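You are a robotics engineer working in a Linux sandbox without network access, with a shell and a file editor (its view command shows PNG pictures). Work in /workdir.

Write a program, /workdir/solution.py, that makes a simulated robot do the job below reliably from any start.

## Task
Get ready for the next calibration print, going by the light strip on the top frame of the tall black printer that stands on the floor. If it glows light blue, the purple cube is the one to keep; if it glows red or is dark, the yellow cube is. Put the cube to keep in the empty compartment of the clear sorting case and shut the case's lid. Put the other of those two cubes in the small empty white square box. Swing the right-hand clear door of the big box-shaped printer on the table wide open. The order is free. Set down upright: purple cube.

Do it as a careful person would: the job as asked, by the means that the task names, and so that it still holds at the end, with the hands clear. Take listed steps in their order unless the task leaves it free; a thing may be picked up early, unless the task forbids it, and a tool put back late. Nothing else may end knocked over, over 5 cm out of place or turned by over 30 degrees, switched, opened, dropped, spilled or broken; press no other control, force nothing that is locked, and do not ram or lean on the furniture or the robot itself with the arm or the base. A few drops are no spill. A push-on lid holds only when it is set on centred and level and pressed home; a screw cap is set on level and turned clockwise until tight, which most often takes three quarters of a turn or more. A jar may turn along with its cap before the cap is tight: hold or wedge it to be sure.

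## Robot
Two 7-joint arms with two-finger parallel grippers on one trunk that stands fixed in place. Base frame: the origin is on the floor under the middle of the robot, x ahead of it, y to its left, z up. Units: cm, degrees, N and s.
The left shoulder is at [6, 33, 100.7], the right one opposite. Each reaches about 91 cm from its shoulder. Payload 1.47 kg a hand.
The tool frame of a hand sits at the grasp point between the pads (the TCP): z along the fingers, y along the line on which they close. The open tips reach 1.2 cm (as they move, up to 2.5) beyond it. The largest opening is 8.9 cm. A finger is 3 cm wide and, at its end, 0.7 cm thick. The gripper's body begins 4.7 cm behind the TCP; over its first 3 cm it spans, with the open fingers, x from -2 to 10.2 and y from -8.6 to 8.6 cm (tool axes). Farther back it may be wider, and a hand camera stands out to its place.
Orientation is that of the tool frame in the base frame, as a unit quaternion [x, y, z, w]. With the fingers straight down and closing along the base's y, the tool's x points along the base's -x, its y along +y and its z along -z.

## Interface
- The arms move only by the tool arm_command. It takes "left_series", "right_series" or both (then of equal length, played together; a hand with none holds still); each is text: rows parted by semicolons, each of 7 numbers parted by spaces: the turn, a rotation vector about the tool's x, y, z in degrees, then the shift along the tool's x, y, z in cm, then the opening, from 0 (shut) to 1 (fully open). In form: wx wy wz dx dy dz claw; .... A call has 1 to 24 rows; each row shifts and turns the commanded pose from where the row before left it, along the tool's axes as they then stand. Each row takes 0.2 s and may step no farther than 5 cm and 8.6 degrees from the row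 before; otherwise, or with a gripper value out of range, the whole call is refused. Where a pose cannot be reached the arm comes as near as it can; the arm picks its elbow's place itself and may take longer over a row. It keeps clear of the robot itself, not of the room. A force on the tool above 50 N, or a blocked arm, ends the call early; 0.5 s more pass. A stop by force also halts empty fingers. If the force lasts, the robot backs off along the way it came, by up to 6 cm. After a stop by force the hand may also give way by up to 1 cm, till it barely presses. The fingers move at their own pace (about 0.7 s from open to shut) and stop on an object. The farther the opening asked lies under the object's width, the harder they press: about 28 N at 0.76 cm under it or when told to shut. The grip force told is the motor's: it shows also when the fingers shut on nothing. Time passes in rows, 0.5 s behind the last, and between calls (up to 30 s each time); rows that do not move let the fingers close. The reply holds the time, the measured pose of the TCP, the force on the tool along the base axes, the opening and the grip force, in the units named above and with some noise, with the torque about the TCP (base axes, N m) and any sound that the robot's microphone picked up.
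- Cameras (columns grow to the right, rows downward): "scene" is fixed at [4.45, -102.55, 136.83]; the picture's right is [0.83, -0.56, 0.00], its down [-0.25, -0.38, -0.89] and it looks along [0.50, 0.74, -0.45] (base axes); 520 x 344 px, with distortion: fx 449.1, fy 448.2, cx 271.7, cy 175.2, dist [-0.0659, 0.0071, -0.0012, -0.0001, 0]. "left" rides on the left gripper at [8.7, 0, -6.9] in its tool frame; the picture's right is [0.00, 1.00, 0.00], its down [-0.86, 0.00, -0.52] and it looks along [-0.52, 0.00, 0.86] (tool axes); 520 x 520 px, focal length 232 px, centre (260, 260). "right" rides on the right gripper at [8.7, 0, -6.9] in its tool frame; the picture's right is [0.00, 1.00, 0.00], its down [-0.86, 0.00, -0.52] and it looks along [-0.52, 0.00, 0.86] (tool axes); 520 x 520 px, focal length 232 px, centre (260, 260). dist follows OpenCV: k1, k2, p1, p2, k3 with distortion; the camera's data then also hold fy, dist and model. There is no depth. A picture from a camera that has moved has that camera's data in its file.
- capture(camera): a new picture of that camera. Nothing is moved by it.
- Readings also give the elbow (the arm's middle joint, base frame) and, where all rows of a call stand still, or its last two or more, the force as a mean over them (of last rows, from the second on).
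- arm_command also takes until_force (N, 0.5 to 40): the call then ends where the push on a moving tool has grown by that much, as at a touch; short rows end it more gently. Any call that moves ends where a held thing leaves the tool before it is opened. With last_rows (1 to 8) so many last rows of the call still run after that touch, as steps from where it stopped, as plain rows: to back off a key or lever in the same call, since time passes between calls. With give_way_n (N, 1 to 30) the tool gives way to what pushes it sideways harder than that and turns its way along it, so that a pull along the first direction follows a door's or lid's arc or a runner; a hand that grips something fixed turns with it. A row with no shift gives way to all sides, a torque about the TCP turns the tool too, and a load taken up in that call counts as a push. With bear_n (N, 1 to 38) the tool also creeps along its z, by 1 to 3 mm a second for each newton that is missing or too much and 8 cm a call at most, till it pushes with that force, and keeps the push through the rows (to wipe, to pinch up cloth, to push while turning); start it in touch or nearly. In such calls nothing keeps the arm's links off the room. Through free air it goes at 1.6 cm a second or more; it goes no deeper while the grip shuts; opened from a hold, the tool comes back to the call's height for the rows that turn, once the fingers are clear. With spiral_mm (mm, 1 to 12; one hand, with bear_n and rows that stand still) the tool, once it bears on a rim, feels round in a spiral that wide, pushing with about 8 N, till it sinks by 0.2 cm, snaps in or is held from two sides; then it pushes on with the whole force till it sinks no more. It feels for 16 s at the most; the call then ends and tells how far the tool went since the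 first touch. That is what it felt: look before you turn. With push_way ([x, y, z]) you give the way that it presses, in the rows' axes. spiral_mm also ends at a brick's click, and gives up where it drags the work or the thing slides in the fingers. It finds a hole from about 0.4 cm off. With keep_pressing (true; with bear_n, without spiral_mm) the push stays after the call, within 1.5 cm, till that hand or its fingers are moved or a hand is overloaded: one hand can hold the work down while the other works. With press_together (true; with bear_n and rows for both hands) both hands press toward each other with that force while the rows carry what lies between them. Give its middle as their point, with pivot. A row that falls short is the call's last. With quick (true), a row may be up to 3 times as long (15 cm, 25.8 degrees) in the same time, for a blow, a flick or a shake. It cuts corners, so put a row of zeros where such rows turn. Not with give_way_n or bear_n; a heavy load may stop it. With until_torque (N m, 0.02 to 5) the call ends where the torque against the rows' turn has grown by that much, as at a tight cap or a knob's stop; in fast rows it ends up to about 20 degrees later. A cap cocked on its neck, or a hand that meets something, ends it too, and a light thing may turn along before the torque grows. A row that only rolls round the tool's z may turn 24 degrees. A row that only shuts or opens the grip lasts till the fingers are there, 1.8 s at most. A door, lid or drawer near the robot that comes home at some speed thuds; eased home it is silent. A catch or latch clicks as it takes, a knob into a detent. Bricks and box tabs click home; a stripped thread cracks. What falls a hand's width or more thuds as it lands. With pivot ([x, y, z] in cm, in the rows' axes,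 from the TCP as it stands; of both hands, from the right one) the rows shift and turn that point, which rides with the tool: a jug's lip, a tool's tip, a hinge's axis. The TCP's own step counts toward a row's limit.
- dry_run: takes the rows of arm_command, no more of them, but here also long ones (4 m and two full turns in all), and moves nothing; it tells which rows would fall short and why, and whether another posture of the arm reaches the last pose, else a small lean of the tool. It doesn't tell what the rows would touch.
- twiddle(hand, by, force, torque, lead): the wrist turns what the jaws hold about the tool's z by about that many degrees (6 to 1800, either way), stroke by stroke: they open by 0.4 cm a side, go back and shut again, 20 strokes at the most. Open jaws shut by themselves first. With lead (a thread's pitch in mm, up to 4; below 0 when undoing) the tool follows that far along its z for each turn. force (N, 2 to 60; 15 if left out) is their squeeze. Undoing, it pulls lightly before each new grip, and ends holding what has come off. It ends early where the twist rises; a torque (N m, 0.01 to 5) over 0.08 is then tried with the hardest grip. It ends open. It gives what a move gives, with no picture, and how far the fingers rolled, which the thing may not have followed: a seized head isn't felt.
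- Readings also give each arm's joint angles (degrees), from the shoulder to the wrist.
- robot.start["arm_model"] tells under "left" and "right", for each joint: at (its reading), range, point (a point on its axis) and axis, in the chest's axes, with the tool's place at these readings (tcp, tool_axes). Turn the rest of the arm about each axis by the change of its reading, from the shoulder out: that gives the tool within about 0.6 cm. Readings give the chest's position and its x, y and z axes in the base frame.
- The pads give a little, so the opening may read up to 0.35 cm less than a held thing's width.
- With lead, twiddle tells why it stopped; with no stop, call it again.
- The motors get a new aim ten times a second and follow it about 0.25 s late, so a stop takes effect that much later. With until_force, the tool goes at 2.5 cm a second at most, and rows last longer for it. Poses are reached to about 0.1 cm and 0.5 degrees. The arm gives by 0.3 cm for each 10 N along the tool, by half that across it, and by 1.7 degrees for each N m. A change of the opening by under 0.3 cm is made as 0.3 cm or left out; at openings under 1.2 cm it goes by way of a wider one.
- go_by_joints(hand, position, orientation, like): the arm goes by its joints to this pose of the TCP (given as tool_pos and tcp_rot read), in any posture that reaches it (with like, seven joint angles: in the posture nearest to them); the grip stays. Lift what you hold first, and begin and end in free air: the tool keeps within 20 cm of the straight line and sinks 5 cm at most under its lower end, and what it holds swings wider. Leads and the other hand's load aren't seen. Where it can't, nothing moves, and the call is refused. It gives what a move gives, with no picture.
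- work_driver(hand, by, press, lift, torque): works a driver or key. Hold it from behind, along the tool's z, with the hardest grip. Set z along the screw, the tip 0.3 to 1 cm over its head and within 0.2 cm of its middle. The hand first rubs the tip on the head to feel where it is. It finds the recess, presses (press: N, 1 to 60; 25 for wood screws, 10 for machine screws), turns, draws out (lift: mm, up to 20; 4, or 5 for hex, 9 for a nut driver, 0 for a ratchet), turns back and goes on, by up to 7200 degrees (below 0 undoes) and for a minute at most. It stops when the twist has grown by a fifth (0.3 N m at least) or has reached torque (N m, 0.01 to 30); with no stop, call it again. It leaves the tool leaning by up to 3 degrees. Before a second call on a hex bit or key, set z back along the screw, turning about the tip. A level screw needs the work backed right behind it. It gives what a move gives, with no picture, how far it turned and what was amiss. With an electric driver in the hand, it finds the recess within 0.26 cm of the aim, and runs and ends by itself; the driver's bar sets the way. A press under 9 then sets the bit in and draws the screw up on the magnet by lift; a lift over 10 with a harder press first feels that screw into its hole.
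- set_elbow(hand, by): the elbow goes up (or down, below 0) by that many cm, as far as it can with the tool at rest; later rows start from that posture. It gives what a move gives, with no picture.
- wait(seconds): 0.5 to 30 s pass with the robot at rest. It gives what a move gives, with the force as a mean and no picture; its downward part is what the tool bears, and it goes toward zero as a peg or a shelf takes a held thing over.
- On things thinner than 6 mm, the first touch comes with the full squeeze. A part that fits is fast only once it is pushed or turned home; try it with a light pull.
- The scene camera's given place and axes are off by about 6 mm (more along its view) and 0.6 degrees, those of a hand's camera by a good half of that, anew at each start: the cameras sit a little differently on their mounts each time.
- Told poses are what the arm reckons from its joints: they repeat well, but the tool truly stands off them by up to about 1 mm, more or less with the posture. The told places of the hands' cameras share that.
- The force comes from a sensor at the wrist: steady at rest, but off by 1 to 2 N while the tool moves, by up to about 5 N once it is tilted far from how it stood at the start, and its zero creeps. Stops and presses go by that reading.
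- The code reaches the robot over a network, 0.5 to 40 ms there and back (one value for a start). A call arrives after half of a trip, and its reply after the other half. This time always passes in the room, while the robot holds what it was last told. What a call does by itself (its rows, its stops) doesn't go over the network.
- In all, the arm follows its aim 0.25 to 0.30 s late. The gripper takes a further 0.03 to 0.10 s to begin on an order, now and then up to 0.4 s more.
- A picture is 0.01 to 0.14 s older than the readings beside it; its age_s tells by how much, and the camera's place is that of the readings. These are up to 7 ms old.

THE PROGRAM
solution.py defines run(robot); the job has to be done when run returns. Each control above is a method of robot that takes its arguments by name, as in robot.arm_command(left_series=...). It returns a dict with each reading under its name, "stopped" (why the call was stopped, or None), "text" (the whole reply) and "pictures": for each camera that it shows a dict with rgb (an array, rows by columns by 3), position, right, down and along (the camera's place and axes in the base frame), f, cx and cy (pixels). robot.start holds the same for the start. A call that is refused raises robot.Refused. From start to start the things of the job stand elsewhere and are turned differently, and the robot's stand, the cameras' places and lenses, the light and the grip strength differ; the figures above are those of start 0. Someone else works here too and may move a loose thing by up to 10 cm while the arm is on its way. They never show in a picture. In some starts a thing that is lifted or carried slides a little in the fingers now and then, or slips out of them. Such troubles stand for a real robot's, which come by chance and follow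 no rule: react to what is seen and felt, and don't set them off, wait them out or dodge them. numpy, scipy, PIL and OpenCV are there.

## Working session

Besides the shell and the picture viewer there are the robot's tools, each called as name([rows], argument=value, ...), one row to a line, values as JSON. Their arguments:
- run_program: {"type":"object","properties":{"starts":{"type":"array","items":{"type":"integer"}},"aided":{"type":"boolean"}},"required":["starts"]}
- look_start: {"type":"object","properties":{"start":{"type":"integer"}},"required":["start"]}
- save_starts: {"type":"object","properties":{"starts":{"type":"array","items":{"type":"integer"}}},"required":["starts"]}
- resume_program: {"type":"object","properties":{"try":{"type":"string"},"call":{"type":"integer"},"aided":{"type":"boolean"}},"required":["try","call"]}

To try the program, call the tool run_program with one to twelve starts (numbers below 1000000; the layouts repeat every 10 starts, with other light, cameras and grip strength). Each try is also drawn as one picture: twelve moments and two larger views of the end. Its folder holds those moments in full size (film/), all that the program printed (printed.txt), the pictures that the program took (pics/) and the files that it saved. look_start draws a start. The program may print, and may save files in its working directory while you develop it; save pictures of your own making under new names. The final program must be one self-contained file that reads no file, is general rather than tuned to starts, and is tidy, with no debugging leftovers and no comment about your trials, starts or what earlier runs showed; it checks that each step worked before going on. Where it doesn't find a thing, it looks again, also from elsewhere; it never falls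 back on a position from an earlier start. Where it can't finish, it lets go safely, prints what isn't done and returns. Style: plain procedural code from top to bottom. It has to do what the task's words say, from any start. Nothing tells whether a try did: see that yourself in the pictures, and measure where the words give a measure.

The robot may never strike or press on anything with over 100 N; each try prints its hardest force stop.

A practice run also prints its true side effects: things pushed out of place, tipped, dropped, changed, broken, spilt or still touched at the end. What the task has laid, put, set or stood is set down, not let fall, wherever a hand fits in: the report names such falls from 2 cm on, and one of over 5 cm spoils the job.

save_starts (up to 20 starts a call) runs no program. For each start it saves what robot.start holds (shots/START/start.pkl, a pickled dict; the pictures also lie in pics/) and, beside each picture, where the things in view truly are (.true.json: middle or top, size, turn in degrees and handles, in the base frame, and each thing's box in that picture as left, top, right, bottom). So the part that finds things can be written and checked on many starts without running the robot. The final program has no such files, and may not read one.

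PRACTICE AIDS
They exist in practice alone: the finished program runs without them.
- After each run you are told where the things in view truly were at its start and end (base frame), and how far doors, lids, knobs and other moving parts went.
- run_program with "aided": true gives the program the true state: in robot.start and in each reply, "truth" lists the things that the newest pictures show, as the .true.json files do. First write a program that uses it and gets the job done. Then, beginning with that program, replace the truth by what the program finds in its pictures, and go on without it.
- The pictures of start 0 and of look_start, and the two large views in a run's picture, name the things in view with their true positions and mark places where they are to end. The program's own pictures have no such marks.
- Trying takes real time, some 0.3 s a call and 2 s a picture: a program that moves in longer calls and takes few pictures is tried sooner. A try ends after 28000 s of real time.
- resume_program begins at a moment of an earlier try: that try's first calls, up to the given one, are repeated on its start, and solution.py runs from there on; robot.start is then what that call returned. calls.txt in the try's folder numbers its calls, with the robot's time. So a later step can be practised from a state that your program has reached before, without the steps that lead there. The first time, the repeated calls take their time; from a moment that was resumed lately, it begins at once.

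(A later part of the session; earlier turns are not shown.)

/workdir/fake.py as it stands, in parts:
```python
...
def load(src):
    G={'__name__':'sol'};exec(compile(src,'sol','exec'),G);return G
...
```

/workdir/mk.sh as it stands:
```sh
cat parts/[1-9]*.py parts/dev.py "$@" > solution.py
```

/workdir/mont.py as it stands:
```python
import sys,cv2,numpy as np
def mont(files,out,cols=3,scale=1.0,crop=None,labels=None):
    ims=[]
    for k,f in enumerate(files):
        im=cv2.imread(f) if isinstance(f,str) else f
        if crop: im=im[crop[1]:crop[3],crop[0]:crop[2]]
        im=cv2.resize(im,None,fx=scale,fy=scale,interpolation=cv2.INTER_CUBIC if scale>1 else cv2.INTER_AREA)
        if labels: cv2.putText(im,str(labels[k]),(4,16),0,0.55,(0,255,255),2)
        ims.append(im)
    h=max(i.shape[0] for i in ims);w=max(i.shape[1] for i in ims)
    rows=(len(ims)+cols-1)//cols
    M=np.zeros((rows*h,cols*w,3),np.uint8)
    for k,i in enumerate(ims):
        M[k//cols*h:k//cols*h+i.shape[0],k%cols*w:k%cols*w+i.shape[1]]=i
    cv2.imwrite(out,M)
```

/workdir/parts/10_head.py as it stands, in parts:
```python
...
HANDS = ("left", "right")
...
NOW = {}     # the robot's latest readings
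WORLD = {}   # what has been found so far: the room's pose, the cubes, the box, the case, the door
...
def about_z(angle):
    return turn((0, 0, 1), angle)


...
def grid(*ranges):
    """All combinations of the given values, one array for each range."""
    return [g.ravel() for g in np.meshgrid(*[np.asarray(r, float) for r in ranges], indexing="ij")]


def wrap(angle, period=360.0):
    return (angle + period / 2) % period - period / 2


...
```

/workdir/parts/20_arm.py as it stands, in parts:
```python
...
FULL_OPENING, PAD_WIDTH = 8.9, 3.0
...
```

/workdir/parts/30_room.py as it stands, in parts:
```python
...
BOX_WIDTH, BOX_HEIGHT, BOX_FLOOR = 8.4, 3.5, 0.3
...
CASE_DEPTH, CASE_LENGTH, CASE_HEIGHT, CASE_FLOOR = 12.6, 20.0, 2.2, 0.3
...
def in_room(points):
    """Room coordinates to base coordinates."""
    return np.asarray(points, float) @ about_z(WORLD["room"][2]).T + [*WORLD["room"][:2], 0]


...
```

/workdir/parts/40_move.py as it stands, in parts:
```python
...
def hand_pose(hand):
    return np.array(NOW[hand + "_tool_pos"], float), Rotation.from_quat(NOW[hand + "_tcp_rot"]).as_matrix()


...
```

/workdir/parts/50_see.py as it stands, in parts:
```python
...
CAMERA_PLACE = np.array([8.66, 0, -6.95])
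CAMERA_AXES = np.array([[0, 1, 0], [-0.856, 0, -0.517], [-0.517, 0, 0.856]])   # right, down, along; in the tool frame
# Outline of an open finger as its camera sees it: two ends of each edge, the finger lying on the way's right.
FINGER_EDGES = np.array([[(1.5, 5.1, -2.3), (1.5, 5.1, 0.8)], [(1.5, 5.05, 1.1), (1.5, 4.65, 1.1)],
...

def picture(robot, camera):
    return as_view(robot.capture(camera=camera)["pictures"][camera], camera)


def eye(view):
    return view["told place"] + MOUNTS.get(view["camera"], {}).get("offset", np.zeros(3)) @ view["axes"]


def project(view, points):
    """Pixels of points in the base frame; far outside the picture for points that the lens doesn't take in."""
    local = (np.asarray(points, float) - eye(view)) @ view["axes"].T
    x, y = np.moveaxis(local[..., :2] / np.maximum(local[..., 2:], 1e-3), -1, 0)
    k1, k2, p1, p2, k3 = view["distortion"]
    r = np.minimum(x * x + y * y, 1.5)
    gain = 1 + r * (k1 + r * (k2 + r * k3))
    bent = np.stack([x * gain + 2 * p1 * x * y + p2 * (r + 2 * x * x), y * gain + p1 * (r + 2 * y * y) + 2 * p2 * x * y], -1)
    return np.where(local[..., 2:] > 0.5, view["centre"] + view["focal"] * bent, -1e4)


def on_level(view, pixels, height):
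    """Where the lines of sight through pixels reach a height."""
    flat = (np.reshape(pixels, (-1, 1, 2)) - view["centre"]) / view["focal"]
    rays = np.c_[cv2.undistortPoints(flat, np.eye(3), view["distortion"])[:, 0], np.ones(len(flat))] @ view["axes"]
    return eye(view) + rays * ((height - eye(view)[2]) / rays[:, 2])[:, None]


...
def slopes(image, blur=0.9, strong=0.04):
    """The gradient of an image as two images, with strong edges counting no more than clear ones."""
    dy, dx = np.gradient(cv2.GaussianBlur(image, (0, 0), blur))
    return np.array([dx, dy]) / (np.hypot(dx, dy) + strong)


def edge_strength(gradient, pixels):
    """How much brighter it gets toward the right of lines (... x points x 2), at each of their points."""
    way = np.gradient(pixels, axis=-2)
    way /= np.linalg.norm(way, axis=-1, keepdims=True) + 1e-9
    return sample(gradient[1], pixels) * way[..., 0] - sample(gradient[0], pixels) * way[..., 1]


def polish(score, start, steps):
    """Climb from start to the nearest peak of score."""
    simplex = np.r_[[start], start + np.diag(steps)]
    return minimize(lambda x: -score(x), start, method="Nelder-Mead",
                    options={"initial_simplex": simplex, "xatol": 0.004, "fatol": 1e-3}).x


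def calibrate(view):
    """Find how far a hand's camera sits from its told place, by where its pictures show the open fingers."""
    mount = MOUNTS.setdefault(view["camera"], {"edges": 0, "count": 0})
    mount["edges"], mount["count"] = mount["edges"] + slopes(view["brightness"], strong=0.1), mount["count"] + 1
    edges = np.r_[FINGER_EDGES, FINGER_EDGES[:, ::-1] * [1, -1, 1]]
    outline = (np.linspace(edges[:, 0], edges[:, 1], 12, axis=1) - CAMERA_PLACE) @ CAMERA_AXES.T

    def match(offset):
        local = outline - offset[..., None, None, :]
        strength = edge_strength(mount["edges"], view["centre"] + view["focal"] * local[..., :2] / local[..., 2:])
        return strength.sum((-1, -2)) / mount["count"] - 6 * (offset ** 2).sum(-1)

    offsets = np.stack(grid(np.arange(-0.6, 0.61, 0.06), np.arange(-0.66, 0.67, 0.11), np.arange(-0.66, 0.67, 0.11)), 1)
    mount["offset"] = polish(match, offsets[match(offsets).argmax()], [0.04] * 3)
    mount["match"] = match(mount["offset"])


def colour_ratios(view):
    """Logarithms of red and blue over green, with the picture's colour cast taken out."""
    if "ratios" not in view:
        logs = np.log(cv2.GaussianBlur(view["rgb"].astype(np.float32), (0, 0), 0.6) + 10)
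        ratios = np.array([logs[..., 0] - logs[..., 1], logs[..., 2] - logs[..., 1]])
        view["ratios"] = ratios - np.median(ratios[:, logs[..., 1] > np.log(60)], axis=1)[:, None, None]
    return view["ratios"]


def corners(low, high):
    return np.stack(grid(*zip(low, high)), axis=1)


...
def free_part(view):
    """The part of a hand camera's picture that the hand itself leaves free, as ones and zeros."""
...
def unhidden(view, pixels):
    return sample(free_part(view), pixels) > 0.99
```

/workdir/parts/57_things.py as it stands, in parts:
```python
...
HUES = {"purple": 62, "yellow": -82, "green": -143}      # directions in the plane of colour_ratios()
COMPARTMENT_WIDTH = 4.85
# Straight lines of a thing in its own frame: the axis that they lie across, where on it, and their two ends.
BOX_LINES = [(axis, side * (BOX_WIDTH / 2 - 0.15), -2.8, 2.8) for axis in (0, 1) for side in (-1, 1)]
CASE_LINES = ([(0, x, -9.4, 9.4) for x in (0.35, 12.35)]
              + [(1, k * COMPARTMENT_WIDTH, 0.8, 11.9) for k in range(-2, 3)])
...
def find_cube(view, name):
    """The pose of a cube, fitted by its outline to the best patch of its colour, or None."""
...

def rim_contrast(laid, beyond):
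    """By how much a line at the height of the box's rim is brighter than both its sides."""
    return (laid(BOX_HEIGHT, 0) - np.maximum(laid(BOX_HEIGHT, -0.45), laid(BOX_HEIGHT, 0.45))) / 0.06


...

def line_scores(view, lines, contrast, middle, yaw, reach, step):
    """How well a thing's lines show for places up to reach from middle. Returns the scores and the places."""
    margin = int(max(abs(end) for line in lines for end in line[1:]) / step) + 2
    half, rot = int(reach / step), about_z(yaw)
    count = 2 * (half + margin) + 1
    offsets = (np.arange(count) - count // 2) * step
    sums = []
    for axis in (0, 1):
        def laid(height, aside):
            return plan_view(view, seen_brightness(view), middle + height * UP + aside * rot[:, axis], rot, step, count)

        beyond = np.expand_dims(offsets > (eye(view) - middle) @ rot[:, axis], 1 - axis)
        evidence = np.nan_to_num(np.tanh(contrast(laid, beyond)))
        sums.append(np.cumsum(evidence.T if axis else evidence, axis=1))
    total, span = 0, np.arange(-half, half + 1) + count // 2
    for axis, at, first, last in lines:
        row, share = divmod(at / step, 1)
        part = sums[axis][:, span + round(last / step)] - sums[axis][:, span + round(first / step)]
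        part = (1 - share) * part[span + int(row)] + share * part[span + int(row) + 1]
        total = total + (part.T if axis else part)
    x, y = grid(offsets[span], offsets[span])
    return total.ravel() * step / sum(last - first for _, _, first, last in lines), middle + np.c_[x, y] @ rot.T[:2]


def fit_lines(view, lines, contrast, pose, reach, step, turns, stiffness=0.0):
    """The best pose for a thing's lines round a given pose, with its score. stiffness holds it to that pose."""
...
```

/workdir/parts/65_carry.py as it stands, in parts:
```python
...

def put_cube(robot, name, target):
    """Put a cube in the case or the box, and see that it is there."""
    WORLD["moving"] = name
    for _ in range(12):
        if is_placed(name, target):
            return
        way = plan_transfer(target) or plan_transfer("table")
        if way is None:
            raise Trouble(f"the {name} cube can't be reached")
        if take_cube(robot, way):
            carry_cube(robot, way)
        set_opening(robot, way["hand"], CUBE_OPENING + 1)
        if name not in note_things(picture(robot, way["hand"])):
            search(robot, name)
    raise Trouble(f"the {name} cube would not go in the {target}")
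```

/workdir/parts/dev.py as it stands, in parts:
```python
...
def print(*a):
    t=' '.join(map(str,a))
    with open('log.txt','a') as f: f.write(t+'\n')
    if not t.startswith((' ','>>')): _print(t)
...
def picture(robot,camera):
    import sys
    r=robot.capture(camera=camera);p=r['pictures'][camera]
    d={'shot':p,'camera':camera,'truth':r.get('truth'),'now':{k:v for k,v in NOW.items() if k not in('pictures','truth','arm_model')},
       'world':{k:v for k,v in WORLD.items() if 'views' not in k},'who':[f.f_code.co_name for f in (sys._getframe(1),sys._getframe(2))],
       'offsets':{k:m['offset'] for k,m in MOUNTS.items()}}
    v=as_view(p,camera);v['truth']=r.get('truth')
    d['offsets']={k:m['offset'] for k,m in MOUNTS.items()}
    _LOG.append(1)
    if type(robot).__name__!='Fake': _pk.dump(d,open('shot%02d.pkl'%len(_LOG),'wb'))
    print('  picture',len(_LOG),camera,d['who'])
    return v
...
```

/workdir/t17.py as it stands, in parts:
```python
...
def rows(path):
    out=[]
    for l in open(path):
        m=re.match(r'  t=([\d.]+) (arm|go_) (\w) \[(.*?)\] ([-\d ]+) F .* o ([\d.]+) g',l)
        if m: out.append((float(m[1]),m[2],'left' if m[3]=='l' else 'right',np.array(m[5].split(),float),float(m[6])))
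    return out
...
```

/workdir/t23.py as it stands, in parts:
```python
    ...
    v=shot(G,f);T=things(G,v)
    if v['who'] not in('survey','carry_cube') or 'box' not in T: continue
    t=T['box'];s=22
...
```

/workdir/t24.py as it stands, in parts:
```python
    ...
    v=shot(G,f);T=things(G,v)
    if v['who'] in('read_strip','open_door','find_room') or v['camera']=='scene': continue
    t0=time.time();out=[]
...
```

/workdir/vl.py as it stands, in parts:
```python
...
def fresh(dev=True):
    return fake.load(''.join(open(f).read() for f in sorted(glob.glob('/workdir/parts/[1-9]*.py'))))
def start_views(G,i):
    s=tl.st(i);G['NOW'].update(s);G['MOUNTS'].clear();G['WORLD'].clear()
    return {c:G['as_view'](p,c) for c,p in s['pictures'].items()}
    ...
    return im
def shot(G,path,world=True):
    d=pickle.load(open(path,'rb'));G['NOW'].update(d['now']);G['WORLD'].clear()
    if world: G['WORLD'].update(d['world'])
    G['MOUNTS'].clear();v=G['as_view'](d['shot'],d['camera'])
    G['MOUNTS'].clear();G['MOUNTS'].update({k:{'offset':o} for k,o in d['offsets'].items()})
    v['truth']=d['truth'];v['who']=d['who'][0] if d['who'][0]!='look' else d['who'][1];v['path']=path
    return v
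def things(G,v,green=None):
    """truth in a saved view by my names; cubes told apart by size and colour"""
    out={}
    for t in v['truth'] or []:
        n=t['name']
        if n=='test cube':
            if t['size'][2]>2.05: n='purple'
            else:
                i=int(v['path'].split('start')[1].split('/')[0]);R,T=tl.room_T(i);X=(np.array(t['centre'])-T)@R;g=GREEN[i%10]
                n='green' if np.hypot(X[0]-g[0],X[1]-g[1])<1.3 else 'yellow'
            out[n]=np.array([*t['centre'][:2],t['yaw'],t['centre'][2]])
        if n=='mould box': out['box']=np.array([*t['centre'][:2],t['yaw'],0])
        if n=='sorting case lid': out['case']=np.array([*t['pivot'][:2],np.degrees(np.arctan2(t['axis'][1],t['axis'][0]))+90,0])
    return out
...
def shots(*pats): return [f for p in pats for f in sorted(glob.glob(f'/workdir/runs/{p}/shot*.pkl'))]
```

```bash
cd /workdir && python - <<'E'
s=open('parts/50_see.py').read()
a=s.index('# Outline of an open finger');b=s.index('def picture(')
s=s[:a]+'''# Half of the open hand's outline as its camera sees it: the two ends of a finger's edges, and the body's rim.
FINGER_EDGES = np.array([[(1.5, 5.28, -2.3), (1.5, 5.28, 0.8)], [(1.5, 5.05, 1.15), (1.5, 4.65, 1.15)],
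                         [(1.1, 4.46, 1.14), (-1.1, 4.46, 1.14)], [(-1.45, 4.46, 0.7), (-1.45, 4.46, -2.2)]])
BODY_RIM = np.c_[(2.7, 2.64, 2.56, 2.26, 1.78, 1.29), (0, 2.6, 3.3, 4.0, 4.7, 5.3), np.full(6, -4.7)]
MOUNT_PLAY = np.array([0.25, 0.25, 0.4, 0.3, 0.3, 0.3])   # usual shift and turn of a hand's camera, in its own axes
GRIPPER_ROW = 425   # the gripper's body fills a hand camera's picture from about this row down
MOUNTS = {}         # for each hand's camera: what it has shown of the open hand, and its shift and turn


def as_view(shot, camera):
    """A picture with what is needed to measure in it."""
    view = {"camera": camera, "rgb": shot["rgb"], "eye": np.array(shot["position"], float),
            "axes": np.array([shot["right"], shot["down"], shot["along"]], float),
            "focal": np.array([shot["f"], shot.get("fy", shot["f"])]), "centre": np.array([shot["cx"], shot["cy"]]) - 0.5,
            "distortion": np.array(shot.get("dist", np.zeros(5)), float),
            "brightness": np.log(shot["rgb"].astype(np.float32).mean(2) + 12)}
    if camera in HANDS:
        view.update(tool=hand_pose(camera), opening=NOW[camera + "_opening"])
        mount = MOUNTS.setdefault(camera, {"gradients": [], "error": np.zeros(6)})
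        if view["opening"] > FULL_OPENING - 0.1 and len(mount["gradients"]) < 4:
            calibrate(view, mount)
        view["eye"] += mount["error"][:3] @ view["axes"]
        view["axes"] = Rotation.from_rotvec(mount["error"][3:], degrees=True).as_matrix().T @ view["axes"]
    return view


'''+s[b:]
a=s.index('def eye(view)');b=s.index('def project(')
s=s[:a]+s[b:]
a=s.index('def calibrate(');b=s.index('def colour_ratios(')
s=s[:a]+'''def calibrate(view, mount):
    """Find how a hand's camera really sits, by where its pictures show the open hand."""
    edges = np.r_[FINGER_EDGES, np.stack([BODY_RIM[:-1], BODY_RIM[1:]], axis=1)]
    on_body = np.tile(np.arange(len(edges)) >= len(FINGER_EDGES), 2)[:, None]
    edges = np.r_[edges, edges[:, ::-1] * [1, -1, 1]]
    outline = (np.linspace(edges[:, 0], edges[:, 1], 8, axis=1) - CAMERA_PLACE) @ CAMERA_AXES.T

    def match(shift, spin, gradient):
        local = (outline - shift[..., None, None, :]) @ Rotation.from_rotvec(spin, degrees=True).as_matrix()
        strength = edge_strength(gradient, view["centre"] + view["focal"] * local[..., :2] / local[..., 2:])
        return (np.where(on_body, strength, abs(strength)).sum((-1, -2))
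                - 0.3 * ((shift / MOUNT_PLAY[:3]) ** 2).sum(-1) - 1.0 * ((spin / MOUNT_PLAY[3:]) ** 2).sum())

    shifts = np.stack(grid(*[np.linspace(-3, 3, 23) * play for play in MOUNT_PLAY[:3]]), axis=1)
    mount["votes"] = mount.get("votes", 0) + match(shifts, np.zeros(3), slopes(view["brightness"], 2, 0.05))
    mount["gradients"].append(slopes(view["brightness"], strong=0.1))
    mount["error"] = polish(lambda x: np.mean([match(x[:3], x[3:], gradient) for gradient in mount["gradients"]]),
                            np.r_[shifts[mount["votes"].argmax()], 0, 0, 0], [0.04] * 3 + [0.2] * 3)


'''+s[b:]
open('parts/50_see.py','w').write(s)
import glob,re
for f in glob.glob('parts/[1-9]*.py'):
    s=open(f).read();t=s.replace('eye(view)','view["eye"]')
    if t!=s: open(f,'w').write(t)
s=open('vl.py').read()
a=s.index('def shot(');b=s.index('def things(')
s=s[:a]+'''_CAL={}
def shot(G,path,world=True):
    """a saved picture as a view; the camera is calibrated on that run's open-handed pictures up to the survey"""
    run=os.path.dirname(path)
    if run not in _CAL:
        G['MOUNTS'].clear()
        for f in sorted(glob.glob(run+'/shot*.pkl'))[:5]:
            d=pickle.load(open(f,'rb'));G['NOW'].update(d['now']);G['as_view'](d['shot'],d['camera'])
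        _CAL[run]={k:m['error'] for k,m in G['MOUNTS'].items()}
    d=pickle.load(open(path,'rb'));G['NOW'].update(d['now']);G['WORLD'].clear()
    if world: G['WORLD'].update(d['world'])
    G['MOUNTS'].clear();G['MOUNTS'].update({k:{'error':o,'gradients':[0]*9} for k,o in {**_CAL[run],**d.get('errors',{})}.items()})
    v=G['as_view'](d['shot'],d['camera'])
    v['truth']=d['truth'];v['who']=d['who'][0] if d['who'][0]!='look' else d['who'][1];v['path']=path
    return v
'''+s[b:]
open('vl.py','w').write(s)
s=open('parts/dev.py').read()
s=s.replace(""",
       'offsets':{k:m['offset'] for k,m in MOUNTS.items()}}""","}").replace("d['offsets']={k:m['offset'] for k,m in MOUNTS.items()}","d['errors']={k:m['error'] for k,m in MOUNTS.items()}")
open('parts/dev.py','w').write(s)
E
cat > t25.py <<'E'
from vl import *
G=fresh();globals().update({k:G[k] for k in G if not k.startswith('__')})
m,X=pickle.load(open('m.pkl','rb'));k=0;E=[];t0=time.time()
for i in range(20):
    V=start_views(G,i)
    for h in HANDS: E.append(MOUNTS[h]['error']-X[k]);k+=1
E=np.array(E);print('vs bundle',E.mean(0),E.std(0),abs(E).max(0),(time.time()-t0)/40)
for run in sorted(glob.glob('runs/01[23]*')):
    e={0:[],1:[]}
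    for f in shots(run[5:]):
        v=shot(G,f);T=things(G,v)
        if v['camera']=='scene' or v['who']=='find_room': continue
        for n in('purple','yellow','green'):
            if n not in T or T[n][3]>73.2: continue
            t=T[n];P=project(v,[t[0],t[1],t[3]]+corners((-1,)*3,(1,)*3))
            if unhidden(v,P).mean()<1: continue
            p=find_cube(v,n)
            if p is None: continue
            e[int(np.linalg.norm(np.r_[t[:2],73]-v['eye'])>22)].append(np.hypot(p[0]-t[0],p[1]-t[1]))
    print(run[-7:],'near',np.median(e[0]).round(2),max(e[0]).round(2),'far',np.median(e[1]).round(2),max(e[1]).round(2))
E
python t25.py
```

```text
vs bundle [ 0.01 -0.01 -0.   -0.06 -0.04  0.05] [0.03 0.04 0.04 0.15 0.16 0.11] [0.07 0.1  0.1  0.39 0.42 0.26] 0.2604458868503571
_start4 near 0.12 0.12 far 0.09 0.09
_start5 near 0.09 0.19 far 0.32 0.35
start20 near 0.07 0.1 far 0.07 0.12
start21 near 0.02 0.07 far 0.06 0.06
start22 near 0.13 0.2 far 0.09 0.09
start23 near 0.13 0.16 far 0.2 0.25
start26 near 0.13 0.19 far 0.17 0.34
start27 near 0.07 0.19 far 0.14 0.15
start28 near 0.22 0.35 far 0.18 0.18
start29 near 0.19 0.2 far 0.1 0.11
```

```bash
cd /workdir && cat > t30.py <<'E'
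from vl import *
G=fresh();globals().update({k:G[k] for k in G if not k.startswith('__')})
for f in shots(*sys.argv[2:]):
    v=shot(G,f);T=things(G,v)
    if v['who'] in('read_strip','open_door','find_room') or v['camera']=='scene': continue
    n=sys.argv[1];lines,con=(BOX_LINES,rim_contrast) if n=='box' else (CASE_LINES,wall_contrast)
    t=T.get(n,WORLD.get(n))
    if t is None: continue
    pts=np.array([(a,b,2.5) if ax==0 else (b,a,2.5) for ax,a,b0,b1 in lines for b in np.linspace(b0,b1,int(b1-b0))])@about_z(t[2]).T+[t[0],t[1],72]
    vis=unhidden(v,project(v,pts)).mean()
    if vis<0.15 and np.random.rand()<0.8: continue
    t0=time.time();mid=in_room([78,-42,72]);y=WORLD['room'][2]
    s,p=fit_lines(v,lines,con,(*mid[:2],y+(0 if n=='box' else 180)),32,0.3,np.arange(0,90,7.5) if n=='box' else np.arange(-75,76,3))
    t1=time.time()-t0
    s2,p2=fit_lines(v,lines,con,p,0.5,0.1,np.arange(-2,2.1,.5)*(2 if n=='box' else 1))
    s3,p3=fit_lines(v,lines,con,(t[0]+.4,t[1]-.3,t[2]+1),1.5,0.1,np.arange(-4,4.1,.5)*(2 if n=='box' else 1),0.02)
    e=lambda p:'%5.2f %5.2f %5.1f'%(*((np.subtract(p,t[:3])*[1,1,0])@about_z(t[2]))[:2],wrap(p[2]-t[2],90 if n=='box' else 360))
    print(f[-21:-4].replace('start','').replace('/shot',' ')[-6:],v['who'][:5],'v%.2f'%vis,'%.2f %.2f'%(s,s2),e(p2),'| %.2f'%s3,e(p3),'' if n in T else 'old')
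print(t1)
E
python t30.py case '012*' '013*2[0-36]'
```

```text
2_4 02 surve v1.00 0.58 0.70  0.30  0.06   0.2 | 0.69  0.31  0.02   0.5 
2_4 04 carry v0.00 0.31 0.36 -6.59 -31.42  24.2 | 0.00 -0.49  0.11   1.0 
2_4 06 take_ v0.29 0.24 0.26  0.43 -9.93  -0.3 | 0.24  0.41 -0.29   0.0 
2_4 07 carry v0.64 0.35 0.50  0.30  0.56   0.2 | 0.48  0.31  0.52   0.5 
2_4 08 put_c v0.75 0.35 0.62  0.31  0.52   0.2 | 0.61  0.32  0.60  -0.5 
2_4 09 shut_ v0.26 0.32 0.37 -31.05  2.66   8.2 | 0.18  0.11 -0.09   0.0 
2_5 02 surve v0.87 0.51 0.64  0.38 -0.18  -0.3 | 0.62  0.31 -0.19   0.0 
2_5 09 carry v0.76 0.35 0.46 -0.62  0.41   0.7 | 0.46 -0.69  0.41   0.5 
2_5 10 put_c v0.91 0.33 0.35  0.88 -23.34  27.7 | 0.51 -0.59  0.31   1.0 
2_5 11 shut_ v0.20 0.31 0.43 -25.01 -8.12  97.2 | 0.12  0.11 -0.19   0.5 
_20 02 surve v1.00 0.41 0.61 -0.31  0.07   0.3 | 0.65  0.31  0.11   0.0 
_20 03 take_ v0.59 0.33 0.37 -3.39 -29.24  23.3 | 0.41  0.32 -0.38   0.5 
_20 04 put_c v0.91 0.37 0.46 -1.01  0.07  -0.2 | 0.50 -1.09  0.00   0.5 
_20 05 take_ v0.93 0.39 0.48 -1.01 -0.03   0.3 | 0.50 -1.09  0.00   0.5 
_20 09 carry v0.66 0.33 0.48 -0.52  0.37   0.8 | 0.49 -0.49  0.41   0.5 
_20 10 put_c v0.76 0.38 0.54 -0.52  0.37   0.3 | 0.56 -0.49  0.41   0.5 
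_20 11 shut_ v0.26 0.34 0.40 -30.54 -8.23  95.8 | 0.17 -0.89  0.01   0.5 
_21 02 surve v1.00 0.62 0.71 -0.35 -0.12   0.4 | 0.75  0.41 -0.08   0.5 
_21 06 take_ v0.33 0.24 0.25  3.72 -9.99   0.9 | 0.20  0.42 -0.28   0.5 
_21 07 carry v0.62 0.33 0.44 -0.58  5.28   0.4 | 0.49 -0.49  0.41   0.5 
_21 08 put_c v0.73 0.39 0.52 -0.48  5.28   0.4 | 0.56 -0.49  0.41   0.5 
_21 09 shut_ v0.22 0.37 0.42 -34.07  3.10   7.9 | 0.13 -0.79 -0.09   0.5 
_22 04 surve v0.87 0.48 0.57  0.33 -0.03  -0.2 | 0.56  0.34 -0.08   0.0 
_22 06 put_c v0.00 0.30 0.32 -13.21 -38.28  43.3 | 0.00 -0.26  0.42   1.0 
_22 10 take_ v0.33 0.33 0.35 -0.19 -5.33  -0.2 | 0.32  0.33 -0.48  -0.5 
_22 11 carry v0.62 0.29 0.51  0.33  0.37   0.3 | 0.50  0.34  0.33   0.5 
_22 12 put_c v0.74 0.38 0.56 -0.57  0.27   0.3 | 0.56 -0.56  0.32   0.5 
_22 13 shut_ v0.26 0.36 0.43 -30.29  1.41   8.8 | 0.15 -0.06 -0.18   0.0 
_23 02 surve v0.95 0.65 0.72  0.39 -0.26   0.4 | 0.69  0.42 -0.28   0.5 
_23 03 take_ v0.00 0.25 0.26 -16.67 -25.50 -44.6 | 0.00 -0.49  0.11   1.0 
_23 06 take_ v0.27 0.22 0.29  0.26 -10.16  -0.6 | 0.25  0.31 -0.50  -0.5 
_23 07 put_c v0.27 0.20 0.28  0.26 -10.16  -0.6 | 0.24  0.31 -0.50  -0.5 
_23 08 take_ v0.00 0.28 0.31  7.97 -26.73  23.4 | 0.00 -0.49  0.11   1.0 
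_23 09 carry v0.73 0.36 0.44  0.26  5.24   0.4 | 0.45  0.31  0.41   0.0 
_23 10 put_c v0.84 0.41 0.52 -0.61  0.43   0.4 | 0.52 -0.59  0.41   0.5 
_23 11 shut_ v0.36 0.28 0.30 -16.66  5.70   6.4 | 0.18  0.21 -0.19   0.0 
_26 02 surve v1.00 0.58 0.67  0.21 -0.05   0.2 | 0.66  0.21  0.01   0.0 
_26 03 take_ v0.10 0.35 0.38  9.68 -29.12  22.7 | 0.10 -0.80 -0.39  -1.0 
_26 04 put_c v0.23 0.20 0.22 13.62 -15.49 -47.8 | 0.18  0.31  0.22   1.0 
_26 05 take_ v0.20 0.23 0.23  2.58 -27.96 -24.3 | 0.14  0.31  0.23   1.5 
_26 08 take_ v0.20 0.21 0.22 31.13 -15.80  25.2 | 0.16  0.31  0.02   0.5 
_26 09 carry v0.64 0.26 0.47 -0.69  0.45   0.2 | 0.47 -0.59  0.31   1.0 
_26 10 put_c v0.76 0.34 0.52  0.31  0.45   0.2 | 0.52 -0.59  0.41   0.5 
_26 11 shut_ v0.38 0.31 0.30 -17.85  3.05  96.7 | 0.24 -0.49 -0.19   0.5 
0.9234311580657959
```

```bash
cd /workdir && cat > t31.py <<'E'
from vl import *
G=fresh();globals().update({k:G[k] for k in G if not k.startswith('__')})
ims=[]
for f in ('013_start21/shot07','013_start20/shot04'):
    v=shot(G,'runs/%s.pkl'%f);t=things(G,v).get('case',WORLD['case']);s=26
    a,b=np.meshgrid(np.arange(-13,13,1/s),np.arange(-3,15,1/s))
    P=np.stack([b,a,0*a+2.2],-1)@about_z(t[2]).T+[t[0],t[1],72]
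    uv=project(v,P).astype(np.float32)
    im=cv2.remap(v['brightness'],uv[...,0],uv[...,1],cv2.INTER_CUBIC)
    im=np.uint8(np.clip((im-cv2.medianBlur(np.uint8(im*40),61)/40.)*400+128,0,255));im=cv2.cvtColor(im,cv2.COLOR_GRAY2BGR)
    for z,c in((2.2,(0,0,255)),(0.3,(0,200,0)),(0,(255,0,0))):
        pts=np.array([(a,b,z) if ax==0 else (b,a,z) for ax,a,b0,b1 in CASE_LINES for b in np.linspace(b0,b1,4)])@about_z(t[2]).T+[t[0],t[1],72]
        Q=(on_level(v,project(v,pts),74.2)-[t[0],t[1],72])@about_z(t[2])
        for q in Q: cv2.circle(im,(int((q[1]+13)*s),int((q[0]+3)*s)),2,c,-1)
    print((v['eye']-[t[0],t[1],72])@about_z(t[2]));ims.append(im)
mont(ims,'v/a.png',2,1)
E
python t31.py
```

```text
[ 9.96 11.62 14.49]
[20.12 -4.57 18.5 ]
```

View /workdir/v/a.png

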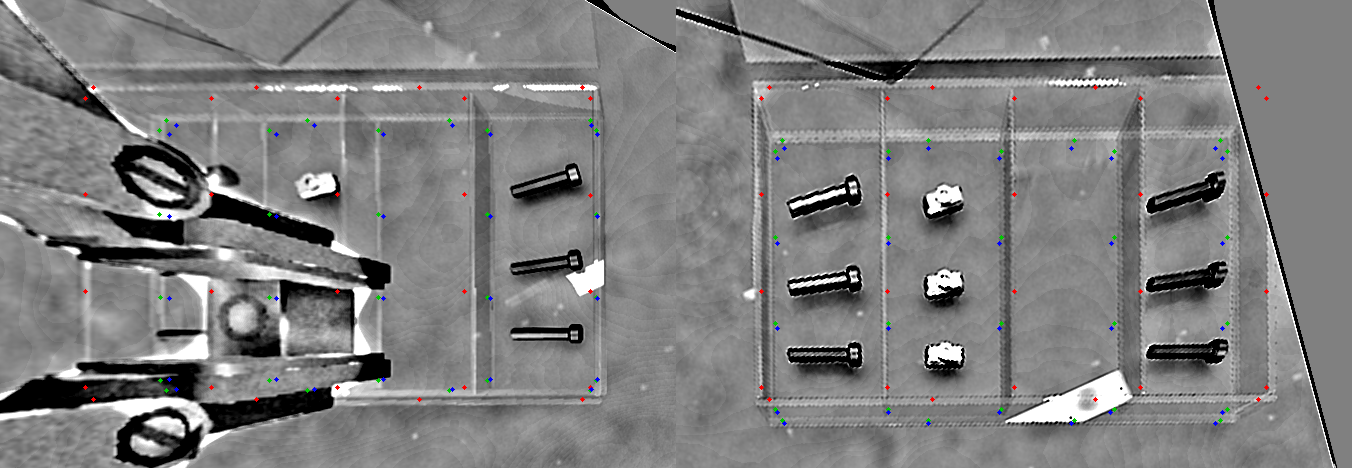

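```bash
cd /workdir && cat > t32.py <<'E'
from vl import *
G=fresh();globals().update({k:G[k] for k in G if not k.startswith('__')})
A=np.arange(-1,1.01,.05);Z=np.arange(3,-.41,-.05);acc=np.zeros((2,7,len(Z),len(A)));cnt=np.zeros_like(acc)+1e-6
for f in shots('012*','013*'):
    v=shot(G,f)
    if v['who'] in('read_strip','open_door','find_room') or v['camera']=='scene': continue
    t=things(G,v).get('case',WORLD['case']);I=np.where(free_part(v)>0,v['brightness'],np.nan);far=int(v['who']=='survey')
    for k,(ax,a,b0,b1) in enumerate(CASE_LINES):
        z,o,b=np.meshgrid(Z,A,np.linspace(b0,b1,int(b1-b0)*3),indexing='ij')
        def at(d):
            P=np.stack([a+o+d,b,z] if ax==0 else [b,a+o+d,z],-1)@about_z(t[2]).T+[t[0],t[1],72]
            return map_coordinates(I,np.moveaxis(project(v,P)[...,::-1],-1,0),order=1,cval=np.nan)
        d=0.25 if far else 0.2;r=np.tanh((at(0)-(at(d)+at(-d))/2)/0.04)
        acc[far,k]+=np.nansum(r,-1);cnt[far,k]+=np.isfinite(r).sum(-1)
m=acc/cnt;ims=[]
for far in(0,1):
  for k in range(7):
    im=cv2.resize(np.uint8(np.clip(128+m[far,k]*220,0,255)),None,fx=4,fy=4,interpolation=cv2.INTER_NEAREST);im=cv2.cvtColor(im,cv2.COLOR_GRAY2BGR)
    for z in(0,1,2,3):
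        for o in(-.5,0,.5): cv2.circle(im,(int((o+1)*80+2),int((3-z)*80+2)),1,(0,0,255),-1)
    im[:,-2:]=0;ims.append(im)
    if not far:
        out=[]
        for rows in(Z>1.2,Z<1.2):
            i,j=np.unravel_index(np.where(rows[:,None],m[0,k]+.5*m[1,k],-9).argmax(),m[0,k].shape);out.append('at %.2f z %.2f s %.2f %.2f'%(CASE_LINES[k][1]+A[j],Z[i],m[0,k,i,j],m[1,k,i,j]))
        print(out)
mont(ims,'v/a.png',7,1)
E
python t32.py
```

```text
['at 0.15 z 1.95 s 0.53 0.87', 'at 0.20 z 0.30 s 0.59 0.60']
['at 12.45 z 2.25 s 0.64 0.70', 'at 12.35 z 0.55 s 0.69 0.41']
['at -9.90 z 2.05 s 0.36 0.36', 'at -9.85 z 0.10 s 0.27 0.23']
['at -4.95 z 2.05 s 0.47 0.03', 'at -4.50 z 0.75 s 0.30 0.17']
['at 0.10 z 2.10 s 0.45 0.30', 'at 0.40 z 0.80 s 0.36 0.22']
['at 5.10 z 2.15 s 0.49 0.55', 'at 4.55 z 1.00 s 0.38 0.46']
['at 9.90 z 2.15 s 0.34 0.51', 'at 9.35 z 0.85 s 0.32 0.52']
```

View /workdir/v/a.png

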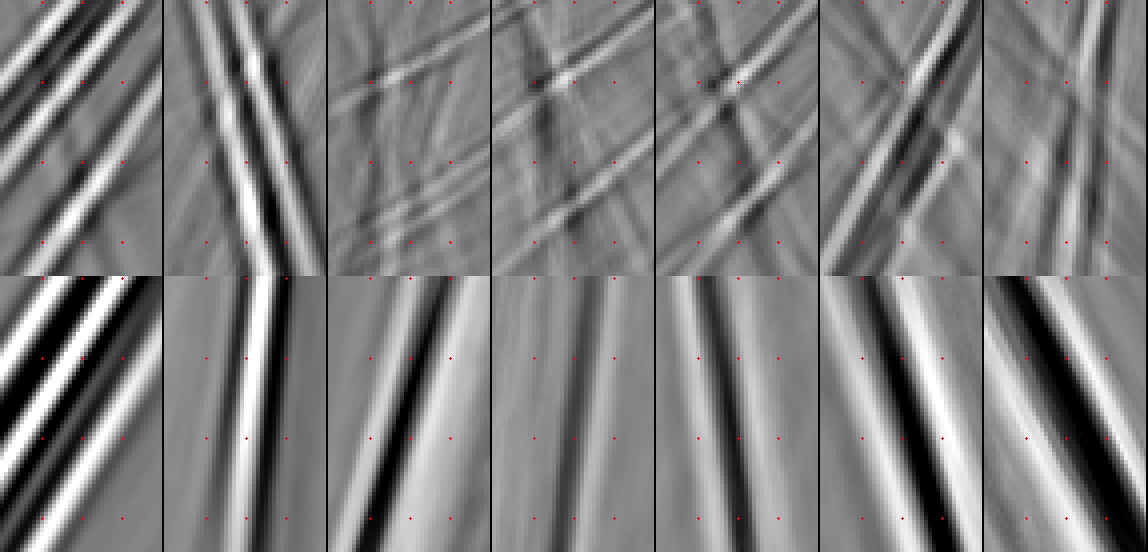

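```bash
cd /workdir && cat > t33.py <<'E'
from vl import *
G=fresh();globals().update({k:G[k] for k in G if not k.startswith('__')})
V=[]
for f in shots('012*','013*'):
    v=shot(G,f)
    if v['who'] not in('survey','carry_cube','put_cube') or v['camera']=='scene': continue
    t=things(G,v).get('case',WORLD['case'])
    pts=np.array([(a,b,2.5) if ax==0 else (b,a,2.5) for ax,a,b0,b1 in CASE_LINES for b in np.linspace(b0,b1,int(b1-b0))])@about_z(t[2]).T+[t[0],t[1],72]
    if unhidden(v,project(v,pts)).mean()>0.5: V.append((v,t,dict(WORLD)))
def mk(zt,zf,d,s,wf):
    def con(laid,beyond):
        r=lambda z:np.tanh((laid(z,0)-(laid(z,d)+laid(z,-d))/2)/s)
        return np.arctanh(np.clip((np.nan_to_num(r(zt))+wf*np.nan_to_num(r(zf)))/(1+wf),-.999,.999))
    return con
for x0,x1,w,e,zt,zf,d,s,wf in [(0.15,12.45,4.97,9.9,2.1,.15,.22,.03,1),(0.25,12.45,4.97,9.9,2.1,.15,.22,.03,1),(0.2,12.45,4.97,9.9,2.1,.15,.3,.03,1),(0.2,12.45,4.97,9.9,2.1,.15,.3,.03,.5),(0.2,12.45,4.97,9.9,2.1,.15,.22,.015,.7)]:
    L=[(0,x,-9.4,9.4) for x in(x0,x1)]+[(1,y,0.8,11.9) for y in(-e,-w,0,w,e)];con=mk(zt,zf,d,s,wf);E={0:[],1:[]}
    for v,t,W in V:
        WORLD.update(W);sc,p=fit_lines(v,L,con,(t[0]+.43,t[1]-.37,t[2]+1),1.5,0.1,np.arange(-3,1.1,.5),0.01)
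        E[int(v['who']=='survey')].append([*((np.subtract(p,t[:3])*[1,1,0])@about_z(t[2]))[:2],p[2]-t[2],sc])
    for k in E: a=np.array(E[k]);print((x0,d,s,wf),k,len(a),'mean',a.mean(0),'sd',a.std(0),'max',abs(a).max(0)[:3],'min',a[:,3].min().round(2))
E
python t33.py
```

```text
(0.15, 0.22, 0.03, 1) 0 21 mean [0.04 0.02 0.31 0.36] sd [0.06 0.29 0.36 0.08] max [0.16 0.87 1.  ] min 0.26
(0.15, 0.22, 0.03, 1) 1 10 mean [0.03 0.36 0.25 0.26] sd [0.06 0.48 0.25 0.06] max [0.13 0.86 0.5 ] min 0.16
(0.25, 0.22, 0.03, 1) 0 21 mean [-0.02  0.04  0.17  0.34] sd [0.07 0.3  0.39 0.07] max [0.24 0.87 1.  ] min 0.26
(0.25, 0.22, 0.03, 1) 1 10 mean [-0.05  0.44  0.25  0.28] sd [0.04 0.49 0.25 0.07] max [0.14 0.87 0.5 ] min 0.18
(0.2, 0.3, 0.03, 1) 0 21 mean [ 0.   -0.07  0.24  0.42] sd [0.06 0.09 0.33 0.08] max [0.14 0.23 1.  ] min 0.31
(0.2, 0.3, 0.03, 1) 1 10 mean [-0.03  0.4   0.25  0.35] sd [0.06 0.5  0.25 0.07] max [0.14 0.86 0.5 ] min 0.24
(0.2, 0.3, 0.03, 0.5) 0 21 mean [ 0.03 -0.04  0.26  0.45] sd [0.06 0.1  0.37 0.08] max [0.16 0.24 1.  ] min 0.35
(0.2, 0.3, 0.03, 0.5) 1 10 mean [-0.02  0.28  0.15  0.39] sd [0.06 0.51 0.23 0.07] max [0.14 0.86 0.5 ] min 0.31
(0.2, 0.22, 0.015, 0.7) 0 21 mean [ 0.01 -0.03  0.24  0.43] sd [0.06 0.12 0.33 0.08] max [0.14 0.24 1.  ] min 0.33
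(0.2, 0.22, 0.015, 0.7) 1 10 mean [-0.02  0.14  0.15  0.39] sd [0.06 0.46 0.23 0.06] max [0.14 0.86 0.5 ] min 0.32
```

```bash
cd /workdir && python - <<'E'
s=open('t33.py').read()
a=s.index('def mk(');b=s.index('    for v,t,W in V')
s=s[:a]+'''def mk(zt,zf,d,s,wf,mode,dd):
    def con(laid,beyond):
        r=lambda z:np.nan_to_num(np.tanh((laid(z,0)-(laid(z,d)+laid(z,-d))/2)/s))
        bright=(r(zt)+wf*r(zf))/(1+wf)
        o1=np.where(beyond,laid(zt,dd),laid(zt,-dd));o2=np.where(beyond,laid(zf,-dd),laid(zf,dd))
        mid=laid((zt+zf)/2,0)
        dark=np.nan_to_num(np.tanh((np.minimum(o1,o2)-mid)/s if mode>1 else ((o1+o2)/2-mid)/s))
        if mode%2==0: x=np.maximum(bright,dark)
        else: x=(bright+dark)/2
        return np.arctanh(np.clip(x,-.999,.999))
    return con
for x0,x1,w,e,zt,zf,d,s,wf,mode,dd in [(0.2,12.45,4.97,9.9,2.1,.15,.3,.03,.7,m,dd) for m in range(4) for dd in(.15,.3)]:
    L=[(0,x,-9.4,9.4) for x in(x0,x1)]+[(1,y,0.8,11.9) for y in(-e,-w,0,w,e)];con=mk(zt,zf,d,s,wf,mode,dd);E={0:[],1:[]}
'''+s[b:].replace('(x0,d,s,wf)','(mode,dd)')
open('t33.py','w').write(s)
E
python t33.py
```

```text
(0, 0.15) 0 21 mean [0.02 0.08 0.19 0.61] sd [0.08 0.15 0.36 0.08] max [0.24 0.33 1.  ] min 0.49
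(0, 0.15) 1 10 mean [ 0.12 -0.02  0.15  0.78] sd [0.09 0.12 0.5  0.06] max [0.26 0.23 1.  ] min 0.63
(0, 0.3) 0 21 mean [-0.27  0.05  0.21  0.58] sd [0.47 0.2  0.52 0.08] max [1.24 0.46 1.5 ] min 0.49
(0, 0.3) 1 10 mean [ 0.09 -0.01 -0.05  0.8 ] sd [0.14 0.13 0.52 0.07] max [0.36 0.23 1.  ] min 0.63
(1, 0.15) 0 21 mean [0.06 0.01 0.4  0.35] sd [0.08 0.13 0.33 0.07] max [0.16 0.24 1.  ] min 0.21
(1, 0.15) 1 10 mean [ 0.09 -0.    0.05  0.44] sd [0.06 0.09 0.27 0.05] max [0.16 0.16 0.5 ] min 0.34
(1, 0.3) 0 21 mean [-0.26  0.01  0.26  0.28] sd [0.47 0.14 0.29 0.08] max [1.34 0.37 0.5 ] min 0.15
(1, 0.3) 1 10 mean [ 0.06 -0.    0.05  0.41] sd [0.07 0.11 0.35 0.05] max [0.16 0.23 0.5 ] min 0.3
(2, 0.15) 0 21 mean [ 0.01 -0.    0.29  0.54] sd [0.08 0.17 0.42 0.08] max [0.24 0.33 1.  ] min 0.44
(2, 0.15) 1 10 mean [ 0.01 -0.01  0.05  0.68] sd [0.06 0.13 0.35 0.08] max [0.13 0.23 0.5 ] min 0.5
(2, 0.3) 0 21 mean [ 0.01 -0.04  0.19  0.52] sd [0.06 0.13 0.39 0.09] max [0.14 0.33 1.  ] min 0.43
(2, 0.3) 1 10 mean [-0.01 -0.01  0.1   0.71] sd [0.06 0.13 0.44 0.08] max [0.13 0.23 0.5 ] min 0.52
(3, 0.15) 0 21 mean [-0.08 -0.    0.33  0.21] sd [0.34 0.14 0.36 0.08] max [1.34 0.33 1.  ] min 0.06
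(3, 0.15) 1 10 mean [ 0.06 -0.01  0.1   0.33] sd [0.05 0.11 0.3  0.07] max [0.16 0.23 0.5 ] min 0.21
(3, 0.3) 0 21 mean [-0.27 -0.03  0.29  0.15] sd [0.54 0.12 0.36 0.08] max [1.44 0.25 1.  ] min 0.02
(3, 0.3) 1 10 mean [ 0.04 -0.01  0.2   0.3 ] sd [0.09 0.09 0.4  0.07] max [0.16 0.16 1.  ] min 0.18
```

```bash
cd /workdir && python - <<'E'
s=open('parts/57_things.py').read()
a=s.index('def rim_contrast');b=s.index('def line_scores')
s=s[:a]+'''def evidence(contrast, clear):
    """From -1 to 1, with contrasts well over clear counting alike, and 0 for what is unseen."""
    return np.nan_to_num(np.tanh(contrast / clear))


def rim_evidence(laid, away):
    """The box's rim is a line that is brighter than both its sides."""
    return evidence(laid(BOX_HEIGHT, 0) - np.maximum(laid(BOX_HEIGHT, -0.45), laid(BOX_HEIGHT, 0.45)), 0.06)


def wall_evidence(laid, away):
    """A clear wall has a bright line along its top and its foot, and its face is darker than what lies round it."""
    top, foot = CASE_HEIGHT - 0.1, 0.15
    lines = [evidence(laid(height, 0) - (laid(height, -0.3) + laid(height, 0.3)) / 2, 0.03) for height in (top, foot)]
    round_it = np.where(away, laid(top, 0.15) + laid(foot, -0.15), laid(top, -0.15) + laid(foot, 0.15)) / 2
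    return 0.3 * lines[0] + 0.2 * lines[1] + 0.5 * evidence(round_it - laid((top + foot) / 2, 0), 0.03)


'''+s[b:]
s=s.replace('''        beyond = np.expand_dims(offsets > (view["eye"] - middle) @ rot[:, axis], 1 - axis)
        evidence = np.nan_to_num(np.tanh(contrast(laid, beyond)))
        sums.append(np.cumsum(evidence.T if axis else evidence, axis=1))''','''        shown = judge(laid, np.expand_dims(offsets > (view["eye"] - middle) @ rot[:, axis], 1 - axis))
        sums.append(np.cumsum(shown.T if axis else shown, axis=1))''').replace('lines, contrast,','lines, judge,')
s=s.replace("COMPARTMENT_WIDTH = 4.85","COMPARTMENT_WIDTH = 4.96").replace("for x in (0.35, 12.35)","for x in (0.25, 12.45)")
open('parts/57_things.py','w').write(s)
s=open('t30.py').read()
s=s.replace('rim_contrast','rim_evidence').replace('wall_contrast','wall_evidence').replace(",32,0.3,",",28,0.25,").replace("if vis<0.15 and np.random.rand()<0.8","if vis<0.15 and np.random.rand()<0.7")
open('t30.py','w').write(s)
E
python t30.py case '012*' '013*2[0-1]'; python t30.py case '013*2[2-9]' | grep surve
```

```text
2_4 02 surve v1.00 0.35 0.45  0.05  0.11  -0.3 | 0.44  0.01  0.11   0.0 
2_4 06 take_ v0.29 0.20 0.21 21.65 -23.39  23.2 | 0.18  0.01  0.21   0.0 
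2_4 07 carry v0.64 0.21 0.33 -0.02  5.11   0.7 | 0.35  0.01  0.21   0.0 
2_4 08 put_c v0.75 0.28 0.37  0.06  0.22   0.2 | 0.37  0.01  0.21   0.0 
2_4 09 shut_ v0.26 0.20 0.23 -26.67 -8.08 100.2 | 0.19 -0.09  0.01   0.0 
2_5 02 surve v0.87 0.32 0.33  0.08 -0.13   0.2 | 0.31  0.11 -0.19   0.5 
2_5 03 take_ v0.00 0.16 0.18  8.36 -28.16  24.7 | 0.00 -0.49  0.11   1.0 
2_5 05 put_c v0.00 0.14 0.15 -23.87 -25.22 -42.3 | 0.00 -0.49  0.11   1.0 
2_5 09 carry v0.76 0.23 0.25  6.94 -2.61  90.7 | 0.19  0.01  0.01   0.0 
2_5 10 put_c v0.89 0.26 0.27  2.07 -29.99  25.7 | 0.25  0.01 -0.09   0.5 
2_5 11 shut_ v0.22 0.23 0.25 -27.73 -5.33  99.7 | 0.11 -0.59 -0.09   0.5 
_20 02 surve v1.00 0.37 0.40 -0.04  4.98   0.8 | 0.46  0.01  0.02   1.0 
_20 03 take_ v0.59 0.29 0.34 -0.16  0.07   0.3 | 0.34 -0.19  0.01   0.5 
_20 04 put_c v0.91 0.45 0.54 -0.16 -0.03   0.3 | 0.54 -0.19  0.01   0.0 
_20 05 take_ v0.92 0.45 0.55 -0.16 -0.03   0.3 | 0.55 -0.18 -0.09   1.0 
_20 08 take_ v0.13 0.13 0.13 14.97 -22.27  25.3 | 0.05  0.21  0.02   1.0 
_20 09 carry v0.66 0.21 0.25  1.31  5.08   0.3 | 0.31  0.11  0.11   0.0 
_20 10 put_c v0.75 0.19 0.23  1.31  5.08   0.3 | 0.31  0.11  0.11   0.0 
_20 11 shut_ v0.26 0.20 0.22 -18.67 -0.40  99.8 | 0.20 -0.59  0.11   0.5 
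_21 02 surve v1.00 0.34 0.42  0.15 -0.01   0.4 | 0.41  0.11  0.01   0.0 
_21 05 put_c v0.00 0.20 0.22 -7.71 -34.02   1.4 | 0.00 -0.49  0.11   1.0 
_21 06 take_ v0.33 0.16 0.17  1.77 -9.85   0.4 | 0.08 -0.19  0.01   1.0 
_21 07 carry v0.62 0.20 0.28  0.02  5.08   0.4 | 0.26  0.11  0.11   0.5 
_21 08 put_c v0.73 0.23 0.29 -1.40  0.18  -0.1 | 0.36  0.11  0.11   0.5 
_21 09 shut_ v0.22 0.20 0.24 -22.72 -6.88  96.4 | 0.12 -0.49  0.01   0.5 
1.1452219486236572
_22 04 surve v0.87 0.24 0.32  0.08 -0.08   0.3 | 0.32  0.14 -0.08   0.0 
_23 02 surve v0.95 0.29 0.41  0.14 -0.16   0.4 | 0.41  0.11 -0.19   0.5 
_26 02 surve v1.00 0.38 0.46  0.01 -0.00   0.2 | 0.46  0.01  0.01   0.0 
_27 02 surve v1.00 0.39 0.44  0.03  0.09   0.1 | 0.44  0.01  0.11   0.0 
_28 02 surve v1.00 0.35 0.43 -0.00 -0.03   0.2 | 0.42  0.01 -0.09   0.5 
_29 02 surve v1.00 0.38 0.43 -0.06  0.15   0.0 | 0.42 -0.09  0.21   0.0 
```

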